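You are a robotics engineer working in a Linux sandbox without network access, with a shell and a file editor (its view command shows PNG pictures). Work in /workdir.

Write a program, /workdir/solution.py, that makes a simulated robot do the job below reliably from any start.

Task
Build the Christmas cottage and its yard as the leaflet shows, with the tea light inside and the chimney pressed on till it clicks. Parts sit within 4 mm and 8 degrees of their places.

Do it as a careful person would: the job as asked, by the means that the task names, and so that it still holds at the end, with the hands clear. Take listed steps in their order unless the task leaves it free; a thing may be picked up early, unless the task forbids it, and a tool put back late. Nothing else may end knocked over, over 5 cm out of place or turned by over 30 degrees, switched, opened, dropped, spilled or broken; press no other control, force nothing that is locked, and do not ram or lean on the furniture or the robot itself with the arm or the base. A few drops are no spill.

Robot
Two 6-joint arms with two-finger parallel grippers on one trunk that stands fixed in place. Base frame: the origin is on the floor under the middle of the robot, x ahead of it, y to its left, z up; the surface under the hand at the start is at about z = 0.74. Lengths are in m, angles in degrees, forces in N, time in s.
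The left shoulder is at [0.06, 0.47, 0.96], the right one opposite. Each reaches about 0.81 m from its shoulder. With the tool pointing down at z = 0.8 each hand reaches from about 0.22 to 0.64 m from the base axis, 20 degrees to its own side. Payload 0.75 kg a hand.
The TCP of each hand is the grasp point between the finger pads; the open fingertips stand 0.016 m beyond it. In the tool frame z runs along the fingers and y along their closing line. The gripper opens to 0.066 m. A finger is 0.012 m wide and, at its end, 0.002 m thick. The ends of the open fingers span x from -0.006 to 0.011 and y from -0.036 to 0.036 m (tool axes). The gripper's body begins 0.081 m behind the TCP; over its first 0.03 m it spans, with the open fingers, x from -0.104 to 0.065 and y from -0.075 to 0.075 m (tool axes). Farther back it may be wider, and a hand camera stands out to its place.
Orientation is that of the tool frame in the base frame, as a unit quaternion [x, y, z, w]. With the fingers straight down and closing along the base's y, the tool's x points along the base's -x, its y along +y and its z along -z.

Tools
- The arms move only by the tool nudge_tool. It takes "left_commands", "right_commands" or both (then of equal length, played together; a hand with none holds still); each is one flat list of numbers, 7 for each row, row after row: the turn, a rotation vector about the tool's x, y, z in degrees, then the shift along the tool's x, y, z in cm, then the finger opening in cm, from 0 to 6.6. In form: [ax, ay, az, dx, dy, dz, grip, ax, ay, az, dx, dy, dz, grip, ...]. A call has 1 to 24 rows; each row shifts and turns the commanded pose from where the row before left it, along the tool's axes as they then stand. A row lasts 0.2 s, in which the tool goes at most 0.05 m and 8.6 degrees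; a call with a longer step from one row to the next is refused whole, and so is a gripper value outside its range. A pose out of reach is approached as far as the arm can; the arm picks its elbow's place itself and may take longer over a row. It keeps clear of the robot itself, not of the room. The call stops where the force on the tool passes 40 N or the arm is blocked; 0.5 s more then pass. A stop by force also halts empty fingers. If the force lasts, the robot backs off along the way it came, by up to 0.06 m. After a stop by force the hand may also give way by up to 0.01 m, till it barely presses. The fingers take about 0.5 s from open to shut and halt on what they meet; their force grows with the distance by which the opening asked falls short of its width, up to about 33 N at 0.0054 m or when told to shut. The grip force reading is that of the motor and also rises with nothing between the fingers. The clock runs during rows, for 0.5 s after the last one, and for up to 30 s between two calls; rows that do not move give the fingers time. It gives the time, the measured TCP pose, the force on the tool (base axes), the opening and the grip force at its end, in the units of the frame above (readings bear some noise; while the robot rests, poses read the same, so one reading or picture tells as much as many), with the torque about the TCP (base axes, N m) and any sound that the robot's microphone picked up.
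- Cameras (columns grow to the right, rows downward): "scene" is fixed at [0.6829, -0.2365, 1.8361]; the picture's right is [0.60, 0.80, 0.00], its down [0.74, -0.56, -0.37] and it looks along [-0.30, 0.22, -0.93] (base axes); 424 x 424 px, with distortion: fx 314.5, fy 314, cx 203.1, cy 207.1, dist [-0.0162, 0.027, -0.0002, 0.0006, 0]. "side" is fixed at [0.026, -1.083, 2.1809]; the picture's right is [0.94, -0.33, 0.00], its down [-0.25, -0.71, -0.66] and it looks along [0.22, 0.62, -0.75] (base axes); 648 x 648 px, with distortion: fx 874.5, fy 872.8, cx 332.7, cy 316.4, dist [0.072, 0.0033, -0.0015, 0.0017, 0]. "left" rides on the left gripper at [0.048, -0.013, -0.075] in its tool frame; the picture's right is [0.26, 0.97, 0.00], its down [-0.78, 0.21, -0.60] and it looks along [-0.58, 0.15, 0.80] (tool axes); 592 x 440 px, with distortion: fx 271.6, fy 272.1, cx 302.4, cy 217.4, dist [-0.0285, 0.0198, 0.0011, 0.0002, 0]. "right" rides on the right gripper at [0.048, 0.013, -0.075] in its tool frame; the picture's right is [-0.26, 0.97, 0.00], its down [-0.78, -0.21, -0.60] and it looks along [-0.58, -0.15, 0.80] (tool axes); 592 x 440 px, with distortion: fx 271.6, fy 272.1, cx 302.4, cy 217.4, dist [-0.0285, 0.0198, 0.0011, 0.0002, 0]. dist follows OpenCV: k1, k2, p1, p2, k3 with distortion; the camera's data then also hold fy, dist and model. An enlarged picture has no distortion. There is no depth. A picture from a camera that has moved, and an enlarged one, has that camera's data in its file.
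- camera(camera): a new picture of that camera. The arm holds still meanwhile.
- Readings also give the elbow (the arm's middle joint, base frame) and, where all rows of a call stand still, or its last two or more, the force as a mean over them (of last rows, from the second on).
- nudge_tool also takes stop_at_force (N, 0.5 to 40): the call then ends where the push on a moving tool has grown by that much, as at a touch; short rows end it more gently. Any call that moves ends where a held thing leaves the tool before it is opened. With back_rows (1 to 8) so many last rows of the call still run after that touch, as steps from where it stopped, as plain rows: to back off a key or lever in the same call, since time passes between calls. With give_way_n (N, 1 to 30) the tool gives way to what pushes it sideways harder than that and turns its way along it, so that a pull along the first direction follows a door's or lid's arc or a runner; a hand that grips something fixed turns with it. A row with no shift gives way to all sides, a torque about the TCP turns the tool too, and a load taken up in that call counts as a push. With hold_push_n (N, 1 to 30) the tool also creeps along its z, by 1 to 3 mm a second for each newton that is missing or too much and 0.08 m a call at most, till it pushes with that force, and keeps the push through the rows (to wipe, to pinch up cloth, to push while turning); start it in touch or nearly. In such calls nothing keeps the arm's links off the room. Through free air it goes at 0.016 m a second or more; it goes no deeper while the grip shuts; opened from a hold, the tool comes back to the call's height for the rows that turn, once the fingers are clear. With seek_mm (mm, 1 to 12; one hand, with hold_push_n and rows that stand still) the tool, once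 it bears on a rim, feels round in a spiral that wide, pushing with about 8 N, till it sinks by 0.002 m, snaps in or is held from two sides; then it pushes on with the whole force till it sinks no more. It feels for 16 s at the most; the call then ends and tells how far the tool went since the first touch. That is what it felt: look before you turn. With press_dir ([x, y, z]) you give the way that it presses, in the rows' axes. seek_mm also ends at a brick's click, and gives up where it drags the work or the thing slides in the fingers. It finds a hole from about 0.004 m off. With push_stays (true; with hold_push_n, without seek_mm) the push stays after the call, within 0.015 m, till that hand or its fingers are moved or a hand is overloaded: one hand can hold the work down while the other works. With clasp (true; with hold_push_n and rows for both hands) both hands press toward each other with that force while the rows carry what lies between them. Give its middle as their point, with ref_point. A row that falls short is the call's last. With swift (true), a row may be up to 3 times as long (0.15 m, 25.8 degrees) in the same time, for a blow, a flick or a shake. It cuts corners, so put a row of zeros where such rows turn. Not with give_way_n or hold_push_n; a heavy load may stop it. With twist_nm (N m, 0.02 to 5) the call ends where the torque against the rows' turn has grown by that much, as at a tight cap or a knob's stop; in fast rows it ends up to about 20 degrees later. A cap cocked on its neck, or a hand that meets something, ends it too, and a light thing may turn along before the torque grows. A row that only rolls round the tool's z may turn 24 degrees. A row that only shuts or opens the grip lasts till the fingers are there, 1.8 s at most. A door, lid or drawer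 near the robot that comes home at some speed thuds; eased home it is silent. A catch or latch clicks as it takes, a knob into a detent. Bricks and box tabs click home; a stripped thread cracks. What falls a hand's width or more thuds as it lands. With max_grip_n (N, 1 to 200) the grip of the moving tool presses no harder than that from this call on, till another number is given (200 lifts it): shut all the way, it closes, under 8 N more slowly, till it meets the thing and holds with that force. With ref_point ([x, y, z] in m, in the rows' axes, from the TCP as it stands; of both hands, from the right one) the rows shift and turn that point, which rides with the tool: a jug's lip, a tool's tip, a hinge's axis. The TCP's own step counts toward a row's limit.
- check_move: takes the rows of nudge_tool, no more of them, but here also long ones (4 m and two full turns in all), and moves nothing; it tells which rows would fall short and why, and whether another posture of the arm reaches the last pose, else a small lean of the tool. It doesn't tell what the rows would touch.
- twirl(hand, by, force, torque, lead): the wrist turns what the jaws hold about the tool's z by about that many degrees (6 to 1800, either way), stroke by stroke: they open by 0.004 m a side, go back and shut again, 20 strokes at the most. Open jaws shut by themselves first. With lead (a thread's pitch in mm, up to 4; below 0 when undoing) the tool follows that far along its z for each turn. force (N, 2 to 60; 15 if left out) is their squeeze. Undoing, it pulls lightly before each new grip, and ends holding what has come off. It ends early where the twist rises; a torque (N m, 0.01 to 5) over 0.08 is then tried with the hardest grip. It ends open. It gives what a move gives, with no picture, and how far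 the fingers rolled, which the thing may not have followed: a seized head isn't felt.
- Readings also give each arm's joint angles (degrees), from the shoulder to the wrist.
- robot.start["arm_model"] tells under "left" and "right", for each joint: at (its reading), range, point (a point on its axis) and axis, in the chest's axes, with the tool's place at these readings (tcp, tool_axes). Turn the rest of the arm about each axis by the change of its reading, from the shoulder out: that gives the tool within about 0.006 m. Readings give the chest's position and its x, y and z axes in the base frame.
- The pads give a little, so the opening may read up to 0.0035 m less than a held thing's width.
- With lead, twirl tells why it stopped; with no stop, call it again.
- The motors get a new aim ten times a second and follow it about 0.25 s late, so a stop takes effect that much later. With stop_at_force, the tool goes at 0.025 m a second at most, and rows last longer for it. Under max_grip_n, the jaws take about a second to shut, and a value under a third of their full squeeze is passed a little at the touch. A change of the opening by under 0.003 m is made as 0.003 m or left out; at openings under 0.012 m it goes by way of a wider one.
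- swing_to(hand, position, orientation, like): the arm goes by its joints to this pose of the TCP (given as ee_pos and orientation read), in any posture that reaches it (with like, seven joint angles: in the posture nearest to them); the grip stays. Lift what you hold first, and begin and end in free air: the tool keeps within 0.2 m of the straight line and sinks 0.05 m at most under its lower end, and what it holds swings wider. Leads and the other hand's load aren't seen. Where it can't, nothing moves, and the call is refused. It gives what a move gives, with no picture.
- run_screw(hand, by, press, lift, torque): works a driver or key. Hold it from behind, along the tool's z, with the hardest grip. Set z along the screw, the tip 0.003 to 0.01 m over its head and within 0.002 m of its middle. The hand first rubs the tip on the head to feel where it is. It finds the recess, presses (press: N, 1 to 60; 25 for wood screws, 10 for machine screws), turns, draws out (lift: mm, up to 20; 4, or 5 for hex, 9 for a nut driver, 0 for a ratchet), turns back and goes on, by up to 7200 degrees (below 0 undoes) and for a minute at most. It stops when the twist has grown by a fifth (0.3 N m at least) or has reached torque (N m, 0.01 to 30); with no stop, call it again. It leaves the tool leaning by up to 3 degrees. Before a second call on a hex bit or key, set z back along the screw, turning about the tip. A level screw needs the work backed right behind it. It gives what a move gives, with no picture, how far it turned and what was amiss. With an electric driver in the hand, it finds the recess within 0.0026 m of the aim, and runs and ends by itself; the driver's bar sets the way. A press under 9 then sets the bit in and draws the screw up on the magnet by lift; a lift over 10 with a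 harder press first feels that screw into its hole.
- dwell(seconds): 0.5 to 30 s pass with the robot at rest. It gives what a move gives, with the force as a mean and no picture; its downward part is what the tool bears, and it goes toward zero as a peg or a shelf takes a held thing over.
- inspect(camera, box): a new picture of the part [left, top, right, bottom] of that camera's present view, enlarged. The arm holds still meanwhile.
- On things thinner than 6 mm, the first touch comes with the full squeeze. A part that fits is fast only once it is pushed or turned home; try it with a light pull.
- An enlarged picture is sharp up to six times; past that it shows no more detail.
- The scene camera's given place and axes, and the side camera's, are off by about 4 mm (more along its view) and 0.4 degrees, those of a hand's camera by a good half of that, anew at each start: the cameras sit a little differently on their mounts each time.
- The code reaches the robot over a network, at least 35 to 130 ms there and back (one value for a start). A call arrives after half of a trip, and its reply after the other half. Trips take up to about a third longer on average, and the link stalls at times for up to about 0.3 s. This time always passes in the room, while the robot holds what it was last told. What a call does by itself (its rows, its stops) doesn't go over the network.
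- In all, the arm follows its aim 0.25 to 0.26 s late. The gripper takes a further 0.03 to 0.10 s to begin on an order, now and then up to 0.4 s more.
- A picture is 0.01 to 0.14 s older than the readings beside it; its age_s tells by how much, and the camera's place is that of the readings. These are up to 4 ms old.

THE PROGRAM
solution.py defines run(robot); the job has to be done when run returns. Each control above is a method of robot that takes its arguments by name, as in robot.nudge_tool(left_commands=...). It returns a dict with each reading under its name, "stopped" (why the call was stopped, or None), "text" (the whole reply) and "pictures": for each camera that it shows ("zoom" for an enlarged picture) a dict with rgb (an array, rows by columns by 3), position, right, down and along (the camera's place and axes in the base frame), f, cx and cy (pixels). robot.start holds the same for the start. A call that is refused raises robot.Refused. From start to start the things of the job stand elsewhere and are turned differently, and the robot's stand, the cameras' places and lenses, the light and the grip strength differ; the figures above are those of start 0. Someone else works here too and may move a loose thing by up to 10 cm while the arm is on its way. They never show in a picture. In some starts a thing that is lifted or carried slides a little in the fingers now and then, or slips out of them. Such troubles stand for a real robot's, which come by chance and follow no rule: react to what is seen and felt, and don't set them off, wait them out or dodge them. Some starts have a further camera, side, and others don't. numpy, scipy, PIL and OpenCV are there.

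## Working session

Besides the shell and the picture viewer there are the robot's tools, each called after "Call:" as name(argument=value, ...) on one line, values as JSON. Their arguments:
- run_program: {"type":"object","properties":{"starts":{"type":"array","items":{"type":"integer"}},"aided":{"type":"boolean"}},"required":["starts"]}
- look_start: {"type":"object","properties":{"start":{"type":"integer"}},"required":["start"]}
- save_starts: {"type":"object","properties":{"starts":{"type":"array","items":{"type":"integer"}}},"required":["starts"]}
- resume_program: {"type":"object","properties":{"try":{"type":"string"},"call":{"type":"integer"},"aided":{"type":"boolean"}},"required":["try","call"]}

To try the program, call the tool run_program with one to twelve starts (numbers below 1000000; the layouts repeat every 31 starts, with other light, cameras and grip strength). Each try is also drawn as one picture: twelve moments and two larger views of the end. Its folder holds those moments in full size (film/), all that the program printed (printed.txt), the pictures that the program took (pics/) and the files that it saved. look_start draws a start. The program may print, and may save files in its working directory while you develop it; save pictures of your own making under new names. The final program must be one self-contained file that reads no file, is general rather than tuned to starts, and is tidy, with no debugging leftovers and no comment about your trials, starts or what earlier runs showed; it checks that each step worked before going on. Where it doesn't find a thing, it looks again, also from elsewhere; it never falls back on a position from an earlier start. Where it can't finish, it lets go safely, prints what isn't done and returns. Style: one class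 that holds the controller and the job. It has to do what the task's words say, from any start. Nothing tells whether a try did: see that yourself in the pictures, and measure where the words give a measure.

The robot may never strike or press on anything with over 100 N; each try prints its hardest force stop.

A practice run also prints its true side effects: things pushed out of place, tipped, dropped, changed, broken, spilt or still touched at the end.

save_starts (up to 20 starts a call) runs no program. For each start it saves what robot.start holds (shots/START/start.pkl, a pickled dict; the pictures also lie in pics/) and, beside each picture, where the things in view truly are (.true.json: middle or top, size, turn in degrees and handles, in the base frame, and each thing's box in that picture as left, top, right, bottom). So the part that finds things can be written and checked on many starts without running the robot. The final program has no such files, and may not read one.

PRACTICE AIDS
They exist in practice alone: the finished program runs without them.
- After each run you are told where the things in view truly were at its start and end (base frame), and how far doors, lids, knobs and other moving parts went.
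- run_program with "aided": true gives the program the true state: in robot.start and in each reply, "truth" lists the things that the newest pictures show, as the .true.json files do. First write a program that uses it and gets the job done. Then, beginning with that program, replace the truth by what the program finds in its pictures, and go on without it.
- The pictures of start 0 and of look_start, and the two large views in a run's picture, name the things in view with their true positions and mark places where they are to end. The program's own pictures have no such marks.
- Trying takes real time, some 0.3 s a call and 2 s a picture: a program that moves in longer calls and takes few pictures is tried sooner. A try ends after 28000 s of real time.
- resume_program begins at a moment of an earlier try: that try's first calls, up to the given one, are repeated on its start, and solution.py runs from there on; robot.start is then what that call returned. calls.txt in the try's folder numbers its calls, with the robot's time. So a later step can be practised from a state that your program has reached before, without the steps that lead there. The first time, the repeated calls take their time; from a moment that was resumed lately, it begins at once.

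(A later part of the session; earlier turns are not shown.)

```bash
cd /workdir && cat src/a_geom.py src/b_shapes.py
```

```text
"""Builds the Christmas cottage kit with two arms."""
from contextlib import suppress
from itertools import islice
from types import SimpleNamespace as Record

import cv2
import numpy as np
from scipy import linalg, ndimage
from scipy.spatial import ConvexHull
from scipy.spatial.transform import Rotation

MM = 0.001
DEG = np.pi / 180
X, Y, Z = np.eye(3)


# ---------------------------------------------------------------- poses

def turn(vector):
    """The rotation matrix of a rotation vector."""
    return cv2.Rodrigues(np.asarray(vector, float))[0]


def turn_of(matrix):
    """The rotation vector of a rotation matrix."""
    return Rotation.from_matrix(matrix).as_rotvec()


def pose(rotation=None, position=(0, 0, 0)):
    result = np.eye(4)
    if rotation is not None:
        result[:3, :3] = rotation
    result[:3, 3] = position
    return result


def flat(x, y, z=0.0, yaw=0.0):
    """An upright pose, from millimetres and degrees."""
    return pose(turn(Z * yaw * DEG), np.array([x, y, z]) * MM)


def inverse(frame):
    return pose(frame[:3, :3].T, -frame[:3, :3].T @ frame[:3, 3])


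def carry(frame, points):
    return np.asarray(points) @ frame[:3, :3].T + frame[:3, 3]


def shifted(frame, by):
    return pose(frame[:3, :3], frame[:3, 3] + by)


def twisted(frame, twist):
    """The frame shifted by twist[:3] and turned about its own origin by twist[3:]."""
    return pose(turn(twist[3:]) @ frame[:3, :3], frame[:3, 3] + twist[:3])


def twist_between(first, second):
    return np.r_[second[:3, 3] - first[:3, 3], turn_of(second[:3, :3] @ first[:3, :3].T)]


def norm(vector):
    return np.linalg.norm(vector, axis=-1)


def unit(vector):
    return vector / (norm(vector)[..., None] + 1e-12)


def tip_over(first, second):
    """The shortest rotation that takes one direction into another."""
    axis = np.cross(first, second)
    return turn(unit(axis) * np.arctan2(norm(axis), first @ second))


def lever(offset):
    """The matrix that refers a twist to a point which lies at this offset."""
    result = np.eye(6)
    result[:3, 3:] = np.cross(np.eye(3), offset).T
    return result


def both(rotation):
    """The matrix that turns both halves of a twist."""
    return np.kron(np.eye(2), rotation)


def between(first, second, share):
    return twisted(first, share * twist_between(first, second))


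def yaw_of(frame):
    return np.arctan2(frame[1, 0], frame[0, 0])


# ---------------------------------------------------------------- the arms' kinematics

SIDE = {"left": 1, "right": -1}
UPPER_ARM = np.array([0.05955, 0, 0.3])
FOREARM, HAND = 0.3, 0.1997
JOINT_LOW = np.array([-175, -104, 2, -175, -105, -175]) * DEG
JOINT_HIGH = np.array([175, 70, 178, 175, 126, 175]) * DEG
DOWN = np.diag([-1.0, 1.0, -1.0])


def shoulder(hand):
    return np.array([0.06, 0.47 * SIDE[hand], 0.96])


def chain(hand, joints):
    """The tool's pose, and each joint's point and axis."""
    upward = -SIDE[hand] * Z
    rotation, position, points, axes = np.eye(3), shoulder(hand), [], []
    for angle, axis, link in zip(joints, (upward, Y, Y, upward, Y, upward),
                                 (0 * Z, UPPER_ARM, FOREARM * Z, 0 * Z, 0 * Z, HAND * Z)):
        points.append(position)
        axes.append(rotation @ axis)
        rotation = rotation @ turn(axis * angle)
        position = position + rotation @ link
    return pose(rotation, position), np.array(points), np.array(axes)


def tool_at(hand, joints):
    return chain(hand, joints)[0]


def joints_for(hand, tool):
    """The elbow-up joint angles for a tool pose, or None where it is too far."""
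    sign, upper = -SIDE[hand], norm(UPPER_ARM)
    wrist = tool[:3, 3] - HAND * tool[:3, 2] - shoulder(hand)
    cosine = (wrist @ wrist - upper ** 2 - FOREARM ** 2) / (2 * upper * FOREARM)
    if abs(cosine) > 1:
        return None
    bend, crank = np.arccos(cosine), np.arctan2(UPPER_ARM[0], UPPER_ARM[2])
    waist = np.arctan2(wrist[1], wrist[0])
    lift = (np.arctan2(norm(wrist[:2]), wrist[2]) - crank
            - np.arctan2(FOREARM * np.sin(bend), upper + FOREARM * cosine))
    rest = (turn(Z * waist) @ turn(Y * (lift + bend + crank))).T @ tool[:3, :3]
    return np.array([sign * waist, lift, bend + crank, sign * np.arctan2(rest[1, 2], rest[0, 2]),
                     np.arccos(np.clip(rest[2, 2], -1, 1)), sign * np.arctan2(rest[2, 1], -rest[2, 0])])


# ---------------------------------------------------------------- shapes, in millimetres

COLOURS = {
    "hand": (56, 56, 56), "table": (110, 122, 110), "board": (148, 132, 112), "snow": (198, 198, 198),
    "floor": (189, 167, 134), "stone": (153, 148, 142), "hole": (33, 33, 33), "brass": (174, 150, 108),
    "walnut": (87, 68, 59), "pane": (165, 136, 82), "door": (98, 46, 40), "slate": (91, 102, 94),
    "pine": (150, 128, 98), "wax": (200, 198, 188), "flame": (190, 162, 100), "brick": (152, 87, 74),
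    "iron": (65, 63, 63), "tip": (52, 52, 52), "green": (62, 78, 64), "pink": (139, 98, 96), "red": (102, 54, 52),
    "board side": (84, 73, 63), "snow side": (122, 122, 121),
}
MATERIAL = {name: index for index, name in enumerate(COLOURS)}
PALETTE = np.array(list(COLOURS.values()), float)
BRISTLY = [MATERIAL[name] for name in ("green", "pink", "red")]


def solid(material, corners, traced=True):
    """A convex body: its bounding planes, its triangles, and points along its edges."""
    corners = np.asarray(corners, float) * MM
    hull = ConvexHull(corners)
    _, first, face = np.unique(np.round(hull.equations, 6) + 0.0, axis=0, return_index=True, return_inverse=True)
    planes, marks = hull.equations[first], []
    for index, triangle in enumerate(hull.simplices):
        for corner, other in enumerate(hull.neighbors[index]):
            if other > index and face[other] != face[index]:
                start, end = corners[np.delete(triangle, corner)]
                length = norm(end - start)
                count = int(np.ceil(length / (1.5 * MM)))
                marks += [np.r_[start + (end - start) * (step + 0.5) / count, (end - start) / length,
                                planes[face[index], :3], planes[face[other], :3], length / count,
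                                MATERIAL[material]] for step in range(count)]
    low, high = corners.min(0), corners.max(0)
    return Record(material=MATERIAL[material], planes=planes, corners=corners[hull.vertices], low=low, high=high,
                  middle=(low + high) / 2, radius=norm(corners - (low + high) / 2).max(), marks=np.array(marks),
                  triangles=corners[hull.simplices], normals=hull.equations[:, :3], area=hull.area, traced=traced)


def outside(body, points):
    """About how far points lie outside a convex body."""
    return (points @ body.planes[:, :3].T + body.planes[:, 3]).max(-1)


def patches(solids, count=240):
    """Samples of the outer surface, as rows of: point, normal times area, material."""
    rows, random, whole = [], np.random.default_rng(0), sum(body.area for body in solids)
    for body in solids:
        number = max(int(count * body.area / whole), 4)
        sizes = np.cumsum(norm(np.cross(*np.diff(body.triangles, axis=1).transpose(1, 0, 2))))
        chosen = np.searchsorted(sizes, (np.arange(number) + 0.5) / number * sizes[-1])
        points = np.einsum("nk,nkd->nd", random.dirichlet(np.ones(3), number), body.triangles[chosen])
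        bare = np.all([outside(other, points + 0.05 * MM * body.normals[chosen]) > 0 for other in solids], 0)
        rows.append(np.c_[points, body.normals[chosen] * body.area / number, np.full(number, body.material)][bare])
    return np.vstack(rows)


def box(material, xs, ys, zs, traced=True):
    return solid(material, [(x, y, z) for x in xs for y in ys for z in zs], traced)


def lathe(material, profile, x=0.0, y=0.0, sides=24, traced=True):
    """A body of revolution, from (radius, height) pairs."""
    angles = (np.arange(sides) + 0.5) * 2 * np.pi / sides
    return solid(material, [(x + r * np.cos(a), y + r * np.sin(a), z) for r, z in profile for a in angles], traced)


def ball(material, radius, height):
    return lathe(material, [(radius * np.cos(a), height + radius * np.sin(a)) for a in np.arange(-80, 81, 16) * DEG])


def peg(radius, x=0.0, material="pine"):
    return lathe(material, [(radius - 1, -12), (radius, -11), (radius, 0)], x, sides=16)


def bore(radius, x, y):
    return lathe("hole", [(radius, 0), (radius, 0.1)], x, y, sides=16)


def socket(x, y):
    return box("hole", (x - 5.2, x + 5.2), (y - 5.2, y + 5.2), (0, 0.1))


def slab(material, outline, thickness):
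    """A flat body, from its outline in x and z."""
    return solid(material, [(x, side * thickness / 2, z) for x, z in outline for side in (-1, 1)])


def shape(*solids):
    marks = np.vstack([body.marks for body in solids if body.traced] or [np.zeros((0, 14))])
    skin = np.vstack([body.corners for body in solids] + [body.marks[:, :3] for body in solids])
    skin = skin[np.unique(np.round(skin / (3 * MM)), axis=0, return_index=True)[1]]
    middle = (skin.min(0) + skin.max(0)) / 2
    return Record(solids=solids, points=marks[:, 0:3], along=marks[:, 3:6], faces=(marks[:, 6:9], marks[:, 9:12]),
                  length=marks[:, 12], material=marks[:, 13].astype(int),
                  lot=np.arange(len(marks)) * 0.6180339887 % 1, skin=skin, middle=middle,
                  radius=norm(skin - middle).max(), middles=np.array([body.middle for body in solids]),
                  radii=np.array([body.radius for body in solids]), patches=patches(solids))


def plate(material, outline, thickness):
    """A board. Its sides are in shade, and only the edges of its top are sharp."""
    return (solid(material, [(x, y, z) for x, y in outline for z in (-0.1, 0)]),
            solid(material + " side", [(x, y, z) for x, y in outline for z in (-thickness, -0.1)], False))


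def window(x, z, width=16.6, height=24.6):
    return [box(material, (x - width / 2 + rim, x + width / 2 - rim), (-depth, depth),
                (z - height / 2 + rim, z + height / 2 - rim)) for material, rim, depth in (("iron", 0, 2.1), ("pane", 1, 2.2))]


def flange(xs, ys):
    """A strip beside a post's groove, whose mouth flares."""
    return solid("walnut", [(x, y, z) for x in xs for y in ys for z in (0, 65)]
                 + [(np.sign(x) * max(abs(x), 4.4), np.sign(y) * max(abs(y), 4.4), 70) for x in xs for y in ys])


def tree(colour, radius, height):
    return shape(peg(3.5), lathe("pine", [(11, 0), (11, 13.5)]), lathe("pine", [(2, 13.5), (2, 18.5)], sides=6),
                 lathe(colour, [(radius, 18.5), (1.5, height)]))


SOCKETS = [(-53, -2), (53, -2), (53, 72), (-53, 72)]
YARD_HOLES = {"green tree": (-103, 62), "pink tree": (-100, -20), "red tree": (103, 55),
              "snowman": (92, -35), "lamp": (-35, -48)}
BOARD_HOLES = {"green tree": (-90, 95), "pink tree": (-5, 95), "red tree": (80, 95),
               "snowman": (-15, 0), "lamp": (-90, 0)}
OUTLINE = [(sx * x, sy * y) for x, y in ((130, 94), (122, 102)) for sx in (-1, 1) for sy in (-1, 1)]
SQUARE = [(x, y) for x in (-135, 135) for y in (-140, 140)]
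STONE = [(10.3 * np.sin(a), -8 * np.cos(a)) for a in np.arange(7) * 2 * np.pi / 7]

FINGER = np.array([(x, y, z) for xs, ys, z in (((-3, 10), (-0.5, 2.5), 17.5), ((-19, 24), (2, 21), -32),
                                               ((-26, 33), (3, 29), -58), ((-22, 28), (3, 29), -90))
                   for x in xs for y in ys])
FINGERTIP = np.array([(-1.2, 0, 17.2), (8.8, 0, 17.2), (-1.2, 1.4, 17.2), (8.8, 1.4, 17.2),
                      (-17.3, 4.2, -30), (22.3, 4.2, -30), (-17.3, 19.8, -30), (18.75, 19.8, -30)])


def fingertip(side):
    body = solid("tip", FINGERTIP * [1, side, 1])
    body.marks = body.marks[body.marks[:, 2] > -24 * MM]
    return shape(body)


SHAPES = {
    "finger": shape(solid("hand", FINGER, False)),
    "other finger": shape(solid("hand", FINGER * [1, -1, 1], False)),
    "fingertip": fingertip(1), "other fingertip": fingertip(-1),
    "palm": shape(box("hand", (-28, 30), (-76, 76), (-135, -81), False),
                  box("hand", (-106, -28), (-25, 25), (-165, -88), False),
                  box("hand", (-35, 35), (-36, 36), (-240, -135), False)),
    "lens": shape(box("hand", (30, 67), (-29, 29), (-102, -68), False)),
    "forearm": shape(box("hand", (-32, 32), (-32, 32), (-330, 30), False)),
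    "backdrop": shape(box("table", (-900, 900), (-900, 900), (200, 220), False)),
    "base": shape(
        *plate("snow", OUTLINE, 20),
        box("floor", (-44, 44), (7, 63), (0, 0.1)),
        lathe("brass", [(23.5, 0), (23.5, 5)], 0, 35),
        *[solid("stone", [(x + u, y + v, z) for u, v in STONE for z in (0, 0.1)])
          for x, y in ((2, -20), (-2, -42), (2, -64), (-2, -86))],
        *[socket(x, y) for x, y in SOCKETS],
        *[bore(3.8, x, y) for x, y in YARD_HOLES.values()],
        *[bore(3.4, x, -86) for x in (-86, -30, 30, 86)]),
    "rack": shape(*plate("board", SQUARE, 18), *[socket(x, -110) for x in (-100, -34, 32, 98)]),
    "board": shape(*plate("board", SQUARE, 18),
                   *[bore(3.8, x, y) for x, y in BOARD_HOLES.values()],
                   *[bore(3.4, x, y) for x in (47, 103) for y in (-50, -105)]),
    "post": shape(box("walnut", (-9, 4), (-9, 4), (0, 70)), flange((4, 9), (-9, -2.4)), flange((-9, -2.4), (4, 9)),
                  flange((2.4, 9), (2.4, 9)), box("pine", (-4.9, 4.9), (-4.9, 4.9), (-15, 0))),
    "gable": shape(slab("snow", [(-32.2, 0), (32.2, 0), (32.2, 83), (0, 108.2), (-32.2, 83)], 4),
                   *window(0, 37), *window(0, 77.7, 13.6, 13.6)),
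    "window wall": shape(box("snow", (-48, 48), (-2, 2), (0, 70)),
                         *[body for x in (-28, 0, 28) for body in window(x, 37)]),
    "door wall": shape(box("snow", (-48, 48), (-2, 2), (0, 70)), box("door", (-11, 11), (-2.5, 2.5), (1.5, 47.5)),
                       *[body for x in (-29, 29) for body in window(x, 37)]),
    "roof": shape(*[solid("slate", [(x, side * y, z) for x in (-70, 70) for y, z in ((58.4, 0), (60.6, 3.5), (0, 50.7), (0, 45.5))])
                    for side in (-1, 1)],
                  box("walnut", (-70, 70), (-7, 7), (45.5, 60.5)), lathe("pine", [(3.5, 60.5), (3.5, 71.5), (2.5, 72.5)], sides=16)),
    "chimney": shape(lathe("brick", [(8.5, 0), (8.5, 26.5)]), lathe("snow", [(10.5, 26.5), (10.5, 31)]),
                     lathe("hole", [(4, -0.1), (4, 0)], sides=12, traced=False)),
    "tea light": shape(lathe("wax", [(19, 0), (19, 18)]),
                       lathe("flame", [(3, 18), (4.3, 24), (1, 36)], sides=12)),
    "green tree": tree("green", 17.6, 105), "red tree": tree("red", 15.8, 85), "pink tree": tree("pink", 15.6, 68),
    "snowman": shape(peg(3.5), ball("snow", 16, 15), ball("snow", 11.5, 38), lathe("red", [(10.5, 28), (10.5, 32)]),
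                     lathe("iron", [(11, 47), (11, 49)]), lathe("iron", [(7, 49), (7.5, 60)])),
    "lamp": shape(peg(3.5, material="iron"), lathe("iron", [(8, 0), (7, 12), (3, 18)]),
                  lathe("iron", [(2.7, 18), (2.7, 60.2)], sides=12), lathe("flame", [(6, 60.2), (8.2, 76.2)]),
                  lathe("iron", [(9.5, 76.2), (9.5, 78.4), (1.5, 85)])),
    "fence": shape(*[box("pine", (x - 4.25, x + 4.25), (-4.25, 4.25), (0, 36)) for x in (-28, 28)],
                   *[slab("pine", [(x - 3.4, 2), (x + 3.4, 2), (x + 3.4, 28.6), (x, 34.3), (x - 3.4, 28.6)], 5.7) for x in (-14, 0, 14)],
                   *[box("pine", (-36, 36), (-1.2, 1.2), (z - 2, z + 2)) for z in (9, 22.4)],
                   peg(3, -28), peg(3, 28)),
}


def thing(kind, frame, name=None):
    return Record(kind=kind, name=name or kind, shape=SHAPES[kind], pose=frame)


def fixture(body):
    """A part of the room. Only the points of other things are tried against it."""
    return Record(kind="room", name="room", pose=np.eye(4), shape=Record(
        solids=[body], skin=body.corners, middle=body.middle, radius=body.radius, middles=body.middle[None],
        radii=np.array([body.radius])))


def moved(item, frame):
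    return Record(kind=item.kind, name=item.name, shape=item.shape, pose=frame)


def fingers(tool, opening):
    return [thing("finger", tool @ pose(None, Y * opening / 2)),
            thing("other finger", tool @ pose(None, -Y * opening / 2))]


def arm_things(hand, tool, opening):
    """The fingers, the palm, the forearm and the camera of an arm whose tool is there."""
    wrist = tool[:3, 3] - HAND * tool[:3, 2]
    joints = joints_for(hand, tool)
    elbow = shoulder(hand) if joints is None else chain(hand, joints)[1][2]
    return fingers(tool, opening) + [thing("palm", tool), thing("forearm", pose(tip_over(Z, unit(wrist - elbow)), wrist)),
                                     thing("lens", tool)]


def gap(first, second, limit):
    """About how far apart two groups of things are, up to a limit."""
    for one in first:
        for other in second:
            if (norm(carry(one.pose, one.shape.middle) - carry(other.pose, other.shape.middle))
                    > one.shape.radius + other.shape.radius + limit):
                continue
            for hull, probe in ((one, other), (other, one)):
                points = carry(inverse(hull.pose) @ probe.pose, probe.shape.skin)
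                low, high = points.min(0), points.max(0)
                for body in hull.shape.solids:
                    if np.all(low < body.high + limit) and np.all(high > body.low - limit):
                        near = points[np.all((points < body.high + limit) & (points > body.low - limit), 1)]
                        if len(near):
                            limit = min(limit, outside(body, near).min())
                            if limit <= 0:
                                return limit
    return limit
```

```bash
cd /workdir && cat src/c_vision.py
```

```text
# ---------------------------------------------------------------- seeing

def view_of(picture):
    """A picture with its camera's data. The pose's axes are right, down and along."""
    left, _, right = np.linalg.svd(np.array([picture["right"], picture["down"], picture["along"]]).T)
    return Record(rgb=np.asarray(picture["rgb"], np.float32), pose=pose(left @ right, picture["position"]),
                  focal=np.array([picture["f"], picture.get("fy", picture["f"])]),
                  centre=np.array([picture["cx"], picture["cy"]]), dist=np.array(picture["dist"]) if "dist" in picture else None,
                  size=np.array(np.shape(picture["rgb"])[1::-1]), hands=[])


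def project(view, points):
    local = (points - view.pose[:3, 3]) @ view.pose[:3, :3]
    plane = local[..., :2] / np.maximum(local[..., 2:], 1e-4)
    if view.dist is not None:
        k1, k2, p1, p2, k3 = view.dist
        x, y = plane[..., 0], plane[..., 1]
        r = np.minimum(x * x + y * y, 2.5)
        gain = 1 + r * (k1 + r * (k2 + r * k3))
        plane = np.stack([x * gain + 2 * p1 * x * y + p2 * (r + 2 * x * x),
                          y * gain + 2 * p2 * x * y + p1 * (r + 2 * y * y)], -1)
    return plane * view.focal + view.centre


def in_view(view, pixels, border=2):
    return np.all((pixels >= border) & (pixels <= view.size - 1 - border), -1)


def colours_at(image, pixels):
    """Interpolated colours at an array of pixels with at least two leading dimensions."""
    rows = np.ascontiguousarray(np.clip(pixels, -9, 9999).reshape(len(pixels), -1, 2), np.float32)
    return cv2.remap(image, rows, None, cv2.INTER_LINEAR,
                     borderMode=cv2.BORDER_REPLICATE).reshape(pixels.shape[:-1] + image.shape[2:])


def cast(things, eye, rays):
    """How far each ray goes, and the material that it meets (-1 for none)."""
    depth, material = np.full(len(rays), np.inf), np.full(len(rays), -1)
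    for item in things:
        toward = carry(item.pose, item.shape.middle) - eye
        passing = np.flatnonzero(toward @ toward - (rays @ toward) ** 2 < (item.shape.radius + 0.003) ** 2)
        if not len(passing):
            continue
        origin, local = carry(inverse(item.pose), eye), rays[passing] @ item.pose[:3, :3]
        toward = item.shape.middles - origin
        near = (toward ** 2).sum(1)[:, None] - (toward @ local.T) ** 2 < item.shape.radii[:, None] ** 2
        for index in np.flatnonzero(near.any(1)):
            body, chosen = item.shape.solids[index], passing[near[index]]
            slope = body.planes[:, :3] @ local[near[index]].T
            reach = -(body.planes[:, :3] @ origin + body.planes[:, 3])[:, None] / np.where(np.abs(slope) < 1e-9, 1e-9, slope)
            enter = np.where(slope < 0, reach, -np.inf).max(0)
            leave = np.where(slope >= 0, reach, np.inf).min(0)
            hit = (enter < leave) & (enter > 0) & (enter < depth[chosen])
            depth[chosen[hit]], material[chosen[hit]] = enter[hit], body.material
    return depth, material


def outline(view, things, targets, spacing=4.0):
    """Points on the targets' visible edges, with the colours to be expected on their two sides."""
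    eye, found = view.pose[:3, 3], []
    for index, item in enumerate(targets):
        model = item.shape
        sight = carry(inverse(item.pose), eye) - model.points
        front = [(face * sight).sum(1) > 0 for face in model.faces]
        seen = model.length * norm(np.cross(model.along, unit(sight))) * view.focal[0] / norm(sight)
        keep = (front[0] != front[1]) & (model.lot * spacing < seen)
        found.append(np.c_[carry(item.pose, model.points[keep]), model.along[keep] @ item.pose[:3, :3].T,
                           model.material[keep], np.full(keep.sum(), index)])
    found = np.vstack(found)
    found = found[in_view(view, project(view, found[:, :3]), 4) & ((found[:, :3] - eye) @ view.pose[:3, 2] > 0.02)]
    points, own = found[:, :3], found[:, 6].astype(int)
    distance, rays = norm(points - eye), unit(points - eye)
    across = unit(np.cross(rays, found[:, 3:6]))
    step = 1.2 / view.focal[0] * across
    depth, material = cast(things + view.hands, eye, unit(np.vstack([rays - step, rays + step, rays - 3 * step, rays + 3 * step, rays])))
    depth, material = depth.reshape(5, -1), material.reshape(5, -1)
    expected, unknown = PALETTE[material[:2]], material[:2] <= 0
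    if unknown.any():
        expected[unknown] = colours_at(view.rgb, project(view, eye + rays + [-6 * step, 6 * step]))[unknown]
    contrast = np.log(expected[1] + 20) - np.log(expected[0] + 20)
    keep = ((material[:2] == own).any(0) & ((material[:4] > 0) | (depth[:4] > distance + 5 * MM)).all(0)
            & (norm(contrast) > 0.12 + 0.3 * unknown.any(0)) & (depth[4] > distance - 1.5 * MM))
    points = points - np.outer(own == MATERIAL["hole"], Z * 1.2 * MM)
    pixel = np.maximum(distance / view.focal[0], np.isin(own, BRISTLY) * MM)
    return Record(points=points[keep], across=across[keep], pixel=pixel[keep], contrast=contrast[keep],
                  step=(expected[1] - expected[0])[keep], owner=found[keep, 7].astype(int))


def edge_slopes(edges, targets, directions):
    """How far the targets' twists take each edge point along a direction of its own."""
    origins = np.array([item.pose[:3, 3] for item in targets])[edges.owner]
    slopes = np.zeros((len(origins), len(targets), 6))
    slopes[np.arange(len(origins)), edges.owner] = np.c_[directions, np.cross(edges.points - origins, directions)]
    return slopes.reshape(len(origins), 6 * len(targets))


def hue_of(colours):
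    return colours - colours.mean(-1, keepdims=True)


def agreement(steps, contrast, strictness):
    """The part of each step of colour that goes the way of the contrast, less a share of the rest."""
    agreeing = (steps * unit(contrast)).sum(-1)
    return agreeing - strictness * np.sqrt(np.maximum((steps ** 2).sum(-1) - agreeing ** 2, 0))


def find_edges(view, edges, reach):
    """For each edge point: how many pixels across it the picture's edge lies, and how sure that is.

    An edge counts if it has the expected contrast, or else, as the light may undo that, the expected change of hue.
    """
    pixels = project(view, edges.points)
    stride = project(view, edges.points + edges.across * edges.pixel[:, None]) - pixels
    sideways = stride[:, ::-1] * [1, -1]
    offsets = np.arange(-np.ceil(reach) - 4, np.ceil(reach) + 4.1, 0.5)
    grid = (pixels[:, None, None] + offsets[:, None, None] * stride[:, None, None]
            + np.array([-1.2, 0, 1.2])[:, None] * sideways[:, None, None])
    profile = colours_at(view.rgb, grid).mean(2)
    slope = 2 * ndimage.gaussian_filter1d(profile, 1.8, axis=1, order=1, mode="nearest")
    relative = slope / (ndimage.gaussian_filter1d(profile, 3, axis=1, mode="nearest") + 20)
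    contrast = edges.contrast[:, None]
    hue = hue_of(contrast)
    strength = np.clip([agreement(relative, contrast, 0.4) / (0.14 * norm(contrast)),
                        (agreement(hue_of(relative), hue, 0.4) - 0.004) / (0.14 * norm(hue) + 0.01) * (norm(hue) > 0.05)], 0, 1)
    rise = np.array([(slope * unit(edges.step)[:, None]).sum(2), norm(slope + hue_of(slope))])
    peak = (rise >= np.roll(rise, 1, 2)) & (rise > np.roll(rise, -1, 2)) & (np.abs(offsets) <= reach)
    share = np.clip(rise / np.maximum((rise * peak).max(2, keepdims=True), 1e-6), 0, 1)
    strength[1] *= 0.7
    merit = peak * strength * np.sqrt(share) * np.exp(-(offsets / reach) ** 2)
    way, rows = merit.max(2).argmax(0), np.arange(len(pixels))
    best = np.clip(merit[way, rows].argmax(1), 1, len(offsets) - 2)
    low, top, high = (rise[way, rows, best + shift] for shift in (-1, 0, 1))
    offset = offsets[best] + 0.25 * np.clip((high - low) / np.maximum(2 * top - low - high, 1e-6), -1, 1)
    return offset, strength[way, rows, best] ** 2 * (merit[way, rows, best] > 0.1) * in_view(view, pixels, 3)


def align(views, others, targets, spread, start, reaches):
    """Twists the targets, within their joint covariance, till their edges lie on the pictures' edges.

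    Gives the twists, their new covariance, and for each target how many edge points were to be seen and found.
    """
    stiffness, change = linalg.block_diag(np.linalg.inv(spread), 1 / 0.3 ** 2), np.r_[start, 0]
    for reach in reaches:
        placed = [moved(item, twisted(item.pose, twist)) for item, twist in zip(targets, change[:-1].reshape(-1, 6))]
        rows = [np.zeros((0, len(change) + 3))]
        for view in views:
            edges = outline(view, others + placed, placed)
            if len(edges.points):
                slopes = edge_slopes(edges, placed, edges.across / edges.pixel[:, None])
                offset, sure = find_edges(view, edges, reach)
                rows.append(np.c_[slopes, np.sign(edges.step.sum(1)), offset + slopes @ change[:-1], sure, edges.owner])
        rows = np.vstack(rows)
        slopes, (offset, sure, owner) = rows[:, :-3], rows[:, -3:].T
        for width in np.geomspace(reach, max(reach / 4, 1.0), 5):
            weight = sure / (1 + ((offset - slopes @ change) / width) ** 2) ** 2 / (1.5 * width) ** 2
            system = slopes.T @ (slopes * weight[:, None]) + stiffness
            change = np.linalg.solve(system, slopes.T @ (weight * offset))
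    hits = (sure > 0.1) & (np.abs(offset - slopes @ change) < 1.6)
    seen, found = (np.bincount(owner.astype(int), weights, len(targets)) for weights in (None, hits))
    return Record(change=change[:-1], spread=np.linalg.inv(system)[:-1, :-1], seen=seen, found=found)


def search(view, others, targets, spread, trials=3000):
    """The targets' twists, within their joint covariance, at which their edges agree best with the picture."""
    edges = outline(view, others + targets, targets)
    if len(edges.points) < 6:
        return np.zeros(len(spread))
    edges = Record(**{name: values[::len(edges.points) // 250 + 1] for name, values in vars(edges).items()})
    root = np.linalg.cholesky(spread)
    slopes = edge_slopes(edges, targets, edges.across / edges.pixel[:, None]) @ root
    power, axes = np.linalg.eigh(slopes.T @ slopes / len(slopes))
    sizes = np.sqrt(np.maximum(power[-6:], 1e-9))
    axes, pixels = root @ axes[:, -6:] / sizes, project(view, edges.points)
    rates = np.stack([project(view, edges.points + MM * axis) - pixels for axis in np.eye(3)], -1) / MM
    drift = np.stack([edge_slopes(edges, targets, rates[:, row]) @ axes for row in (0, 1)], 1)
    stride = np.einsum("nij,nj->ni", rates, edges.across * edges.pixel[:, None])
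    spans, best, step = 3 * sizes, np.zeros((1, 6)), np.inf
    while step > 2 and spans.max() > 3:
        step = 2.0
        while np.prod(2 * (spans // step) + 1) * len(best) > trials:
            step *= 1.1
        tries = (best[:, None] + lattice(*zip(np.eye(6) * step, (spans // step).astype(int)))).reshape(-1, 6)
        image = np.log(cv2.GaussianBlur(view.rgb, (0, 0), 0.7 * step) + 20)
        places = pixels + (drift @ tries.T).transpose(2, 0, 1)
        rise = colours_at(image, places + 1.2 * step * stride) - colours_at(image, places - 1.2 * step * stride)
        scores = np.clip(agreement(rise, edges.contrast, 0.7) / (0.6 * norm(edges.contrast)), 0, 1).mean(1)
        best = tries[np.argsort(-scores * np.exp(-norm(tries / sizes) ** 2 / 80))[:4]]
        spans = np.minimum(spans, 0.7 * step)
    return axes @ best[0]


def lattice(*steps):
    """All sums of whole multiples of some twists, each given as (twist, greatest multiple)."""
    counts = np.meshgrid(*[np.arange(-count, count + 1) for _, count in steps])
    return sum(count.reshape(-1, 1) * np.asarray(twist) for count, (twist, _) in zip(counts, steps))


def spread_of(shift, angle):
    """A covariance, from millimetres and degrees (each one number or one for each axis)."""
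    return np.diag(np.r_[np.ones(3) * shift * MM, np.ones(3) * angle * DEG] ** 2)



# ---------------------------------------------------------------- finding things by their colours

HUE_AXES = np.array([[0.333, 0.333, 0.333], [0.707, 0, -0.707], [-0.408, 0.816, -0.408]], np.float32)
BEARINGS = unit(Rotation.create_group("I").apply([0.3, 0.15, 1]))


def evidence(view, things, step=2):
    """For each material: how much better it explains each pixel than the known things do, from -1 to 1."""
    pixels = np.stack(np.meshgrid(*[np.arange(0.0, size, step) for size in view.size]), -1)
    lens = np.array([[view.focal[0], 0, view.centre[0]], [0, view.focal[1], view.centre[1]], [0, 0, 1]])
    plane = cv2.undistortPoints(pixels.reshape(-1, 1, 2), lens, view.dist)[:, 0]
    depth, material = (values.reshape(pixels.shape[:2]) for values in
                       cast(things + view.hands, view.pose[:3, 3], unit(np.c_[plane, np.ones(len(plane))]) @ view.pose[:3, :3].T))
    colour, palette = np.log(cv2.GaussianBlur(view.rgb, (0, 0), 0.8)[::step, ::step] + 20), np.log(PALETTE + 20, dtype=np.float32)
    green = np.where(material > 0, colour @ [-1, 2, -1], -1)
    table = np.median(colour[green > np.percentile(green[material > 0], 82)], axis=0)
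    colour, palette = (colour - table + palette[MATERIAL["table"]]) @ HUE_AXES.T, palette @ HUE_AXES.T
    light, warmth, verdure = (colour[..., axis, None] - palette[:, axis] for axis in range(3))
    tinge = (warmth ** 2 + verdure ** 2) / (0.025 + 0.15 * norm(palette[:, 1:])) ** 2
    own_light, own_tinge = (np.take_along_axis(values, np.maximum(material, 0)[..., None], -1)[..., 0] for values in (light, tinge))
    plain = (material > 0) * np.exp(-own_tinge / 2 - (own_light / 0.4) ** 2)
    shade = ndimage.gaussian_filter(plain * own_light, 15) / (ndimage.gaussian_filter(plain, 15) + 0.02)
    cost = np.log1p(((light - shade[..., None]) / 0.22) ** 2 + tinge)
    known = np.full(depth.shape, 2.2)
    for index in np.unique(material[material > 0]):
        known = np.where(ndimage.maximum_filter(material == index, 5), np.minimum(known, cost[..., index]), known)
    gain = np.clip(known[..., None] - cost, -1, 1)
    gain[cost[..., MATERIAL["hand"]] < known] *= 0.2
    return Record(view=view, step=step, gain=gain, cost=cost, 
                  depth=np.where(ndimage.maximum_filter(material == 0, 7) | (material < 0), 0, depth))


def cells(proof, points):
    """Where points lie in the evidence, and whether they are in plain view there."""
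    pixels = project(proof.view, points)
    column, row = np.moveaxis((np.clip(pixels, 0, proof.view.size - 2) / proof.step + 0.5).astype(int), -1, 0)
    return row, column, in_view(proof.view, pixels) & (norm(points - proof.view.pose[:3, 3]) < proof.depth[row, column] + 0.01)


def surface_of(members, most=400):
    """Samples of some things' surface about its middle, in the first one's frame, and from which bearings they show."""
    members = [moved(member, inverse(members[0].pose) @ member.pose) for member in members]
    rows = np.vstack([np.c_[carry(member.pose, rows[:, :3]), rows[:, 3:6] @ member.pose[:3, :3].T, rows[:, 6]]
                      for member in members for rows in [member.shape.patches]])
    marks = np.cumsum(norm(rows[:, 3:6]) ** 0.5)
    chosen, counts = np.unique(np.searchsorted(marks, np.linspace(0, marks[-1], most)), return_counts=True)
    points, areas = rows[chosen, :3], rows[chosen, 3:6] * (counts / norm(rows[chosen, 3:6]) ** 0.5 * marks[-1] / most)[:, None]
    bare = [(cast(members, eye, unit(points - eye))[0] > norm(points - eye) - 2 * MM) | (areas @ eye < 0) for eye in 2 * BEARINGS]
    middle = np.average(points, 0, norm(areas))
    return Record(middle=middle, points=points - middle, areas=areas, material=rows[chosen, 6].astype(int), bare=np.array(bare))


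def fitness(proofs, surface, turns, places, every=1, least=-1):
    """For each pose of a surface: the area that speaks for it less that which speaks against, and all that shows."""
    points = surface.points[::every] @ turns.transpose(0, 2, 1) + places[:, None]
    scores, areas = 0, 0
    for proof in proofs:
        toward = np.einsum("nij,ni->nj", turns, unit(proof.view.pose[:3, 3] - places))
        row, column, plain = cells(proof, points)
        area = np.maximum(toward @ surface.areas[::every].T, 0) * (plain & surface.bare[(toward @ BEARINGS.T).argmax(1), ::every])
        scores = scores + (area * np.maximum(proof.gain[row, column, surface.material[::every]], least)).sum(1)
        areas = areas + area.sum(1)
    return scores, areas


def ground(supports, points):
    """The height of the table or the board under each point."""
    height = np.zeros(points.shape[:-1])
    for item in supports:
        top, local = item.shape.solids[0], carry(inverse(item.pose), points)[..., :2]
        over = np.all((local > top.low[:2]) & (local < top.high[:2]), -1)
        height = np.maximum(height, over * (item.pose[2, 3] + top.high[2]))
    return height


def likely_poses(proofs, members, supports, region, stances, least):
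    """The most likely poses of a thing that rests somewhere in a region, best first, each with its score."""
    random, model, surface = np.random.default_rng(0), members[0].shape, surface_of(members)
    skin = model.skin[np.r_[np.unique((model.skin @ BEARINGS.T).argmax(0)), 0:len(model.skin):len(model.skin) // 30]]
    skin, pace = skin - surface.middle, max(model.radius / 6, 6 * MM)

    def rated(turns, spots, sinks, every=1):
        spots = np.c_[spots, np.zeros(len(spots))]
        points = skin @ turns.transpose(0, 2, 1) + spots[:, None]
        floor = ground(supports, spots)
        spots[:, 2] = (ground(supports, points) - points[..., 2]).max(1) - sinks
        scores, areas = fitness(proofs, surface, turns, spots, every, least)
        perched = np.where(turns[:, 2, 2] > 0.9999, 0.012, spots[:, 2] - floor)
        return spots, scores - 5 * perched * np.abs(scores), scores / (areas + 1e-9)

    grid = np.stack(np.meshgrid(*[np.arange(low, high, pace) for low, high in region], [0], indexing="ij"), -1).squeeze(2)
    grid[..., 2] = ground(supports, grid) + min(-skin[:, 2].min(), 0.025)
    rough, _ = fitness(proofs, surface, np.tile(np.eye(3), (grid.size // 3, 1, 1)), grid.reshape(-1, 3), 8, 0)
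    rough = ndimage.gaussian_filter(rough.reshape(grid.shape[:2]), 1).ravel()
    found, grid, faint = [], grid.reshape(-1, 3)[:, :2], 0.3 * rough.max()
    for _ in range(10):
        if rough.max() <= faint:
            break
        peak = grid[rough.argmax()]
        rough[norm(grid - peak) < 2.6 * pace] = 0
        turns, sinks = (np.repeat(values, 8, 0) for values in stances)
        spots = peak + random.normal(size=(len(turns), 2)) * pace
        scores = rated(turns, spots, sinks, 4)[1].reshape(-1, 8)
        ranking = np.argsort(-scores.max(1))
        best = np.union1d(ranking[:8], ranking[stances[0][ranking, 2, 2] > 0.9999][:2])
        best, rows = 8 * best + scores[best].argmax(1), 24 * np.arange(len(best))
        for scale in np.geomspace(1.2, 0.12, 9):
            turns, spots, sinks = (np.repeat(values[best], 24, 0) for values in (turns, spots, sinks))
            noise = random.normal(size=(len(turns), 5)) * scale * (np.arange(len(turns)) % 24 > 0)[:, None]
            noise[:, 2:4] *= turns[:, 2:, 2] < 0.9999
            turns, spots = Rotation.from_rotvec(noise[:, 2:] * 12 * DEG).as_matrix() @ turns, spots + noise[:, :2] * pace
            places, scores, shares = rated(turns, spots, sinks, 2 if scale > 0.4 else 1)
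            best = rows + scores.reshape(-1, 24).argmax(1)
        found += [Record(pose=pose(turns[row], places[row] - turns[row] @ surface.middle), score=scores[row], share=shares[row])
                  for row in best]
    return sorted(found, key=lambda option: -option.score)
```

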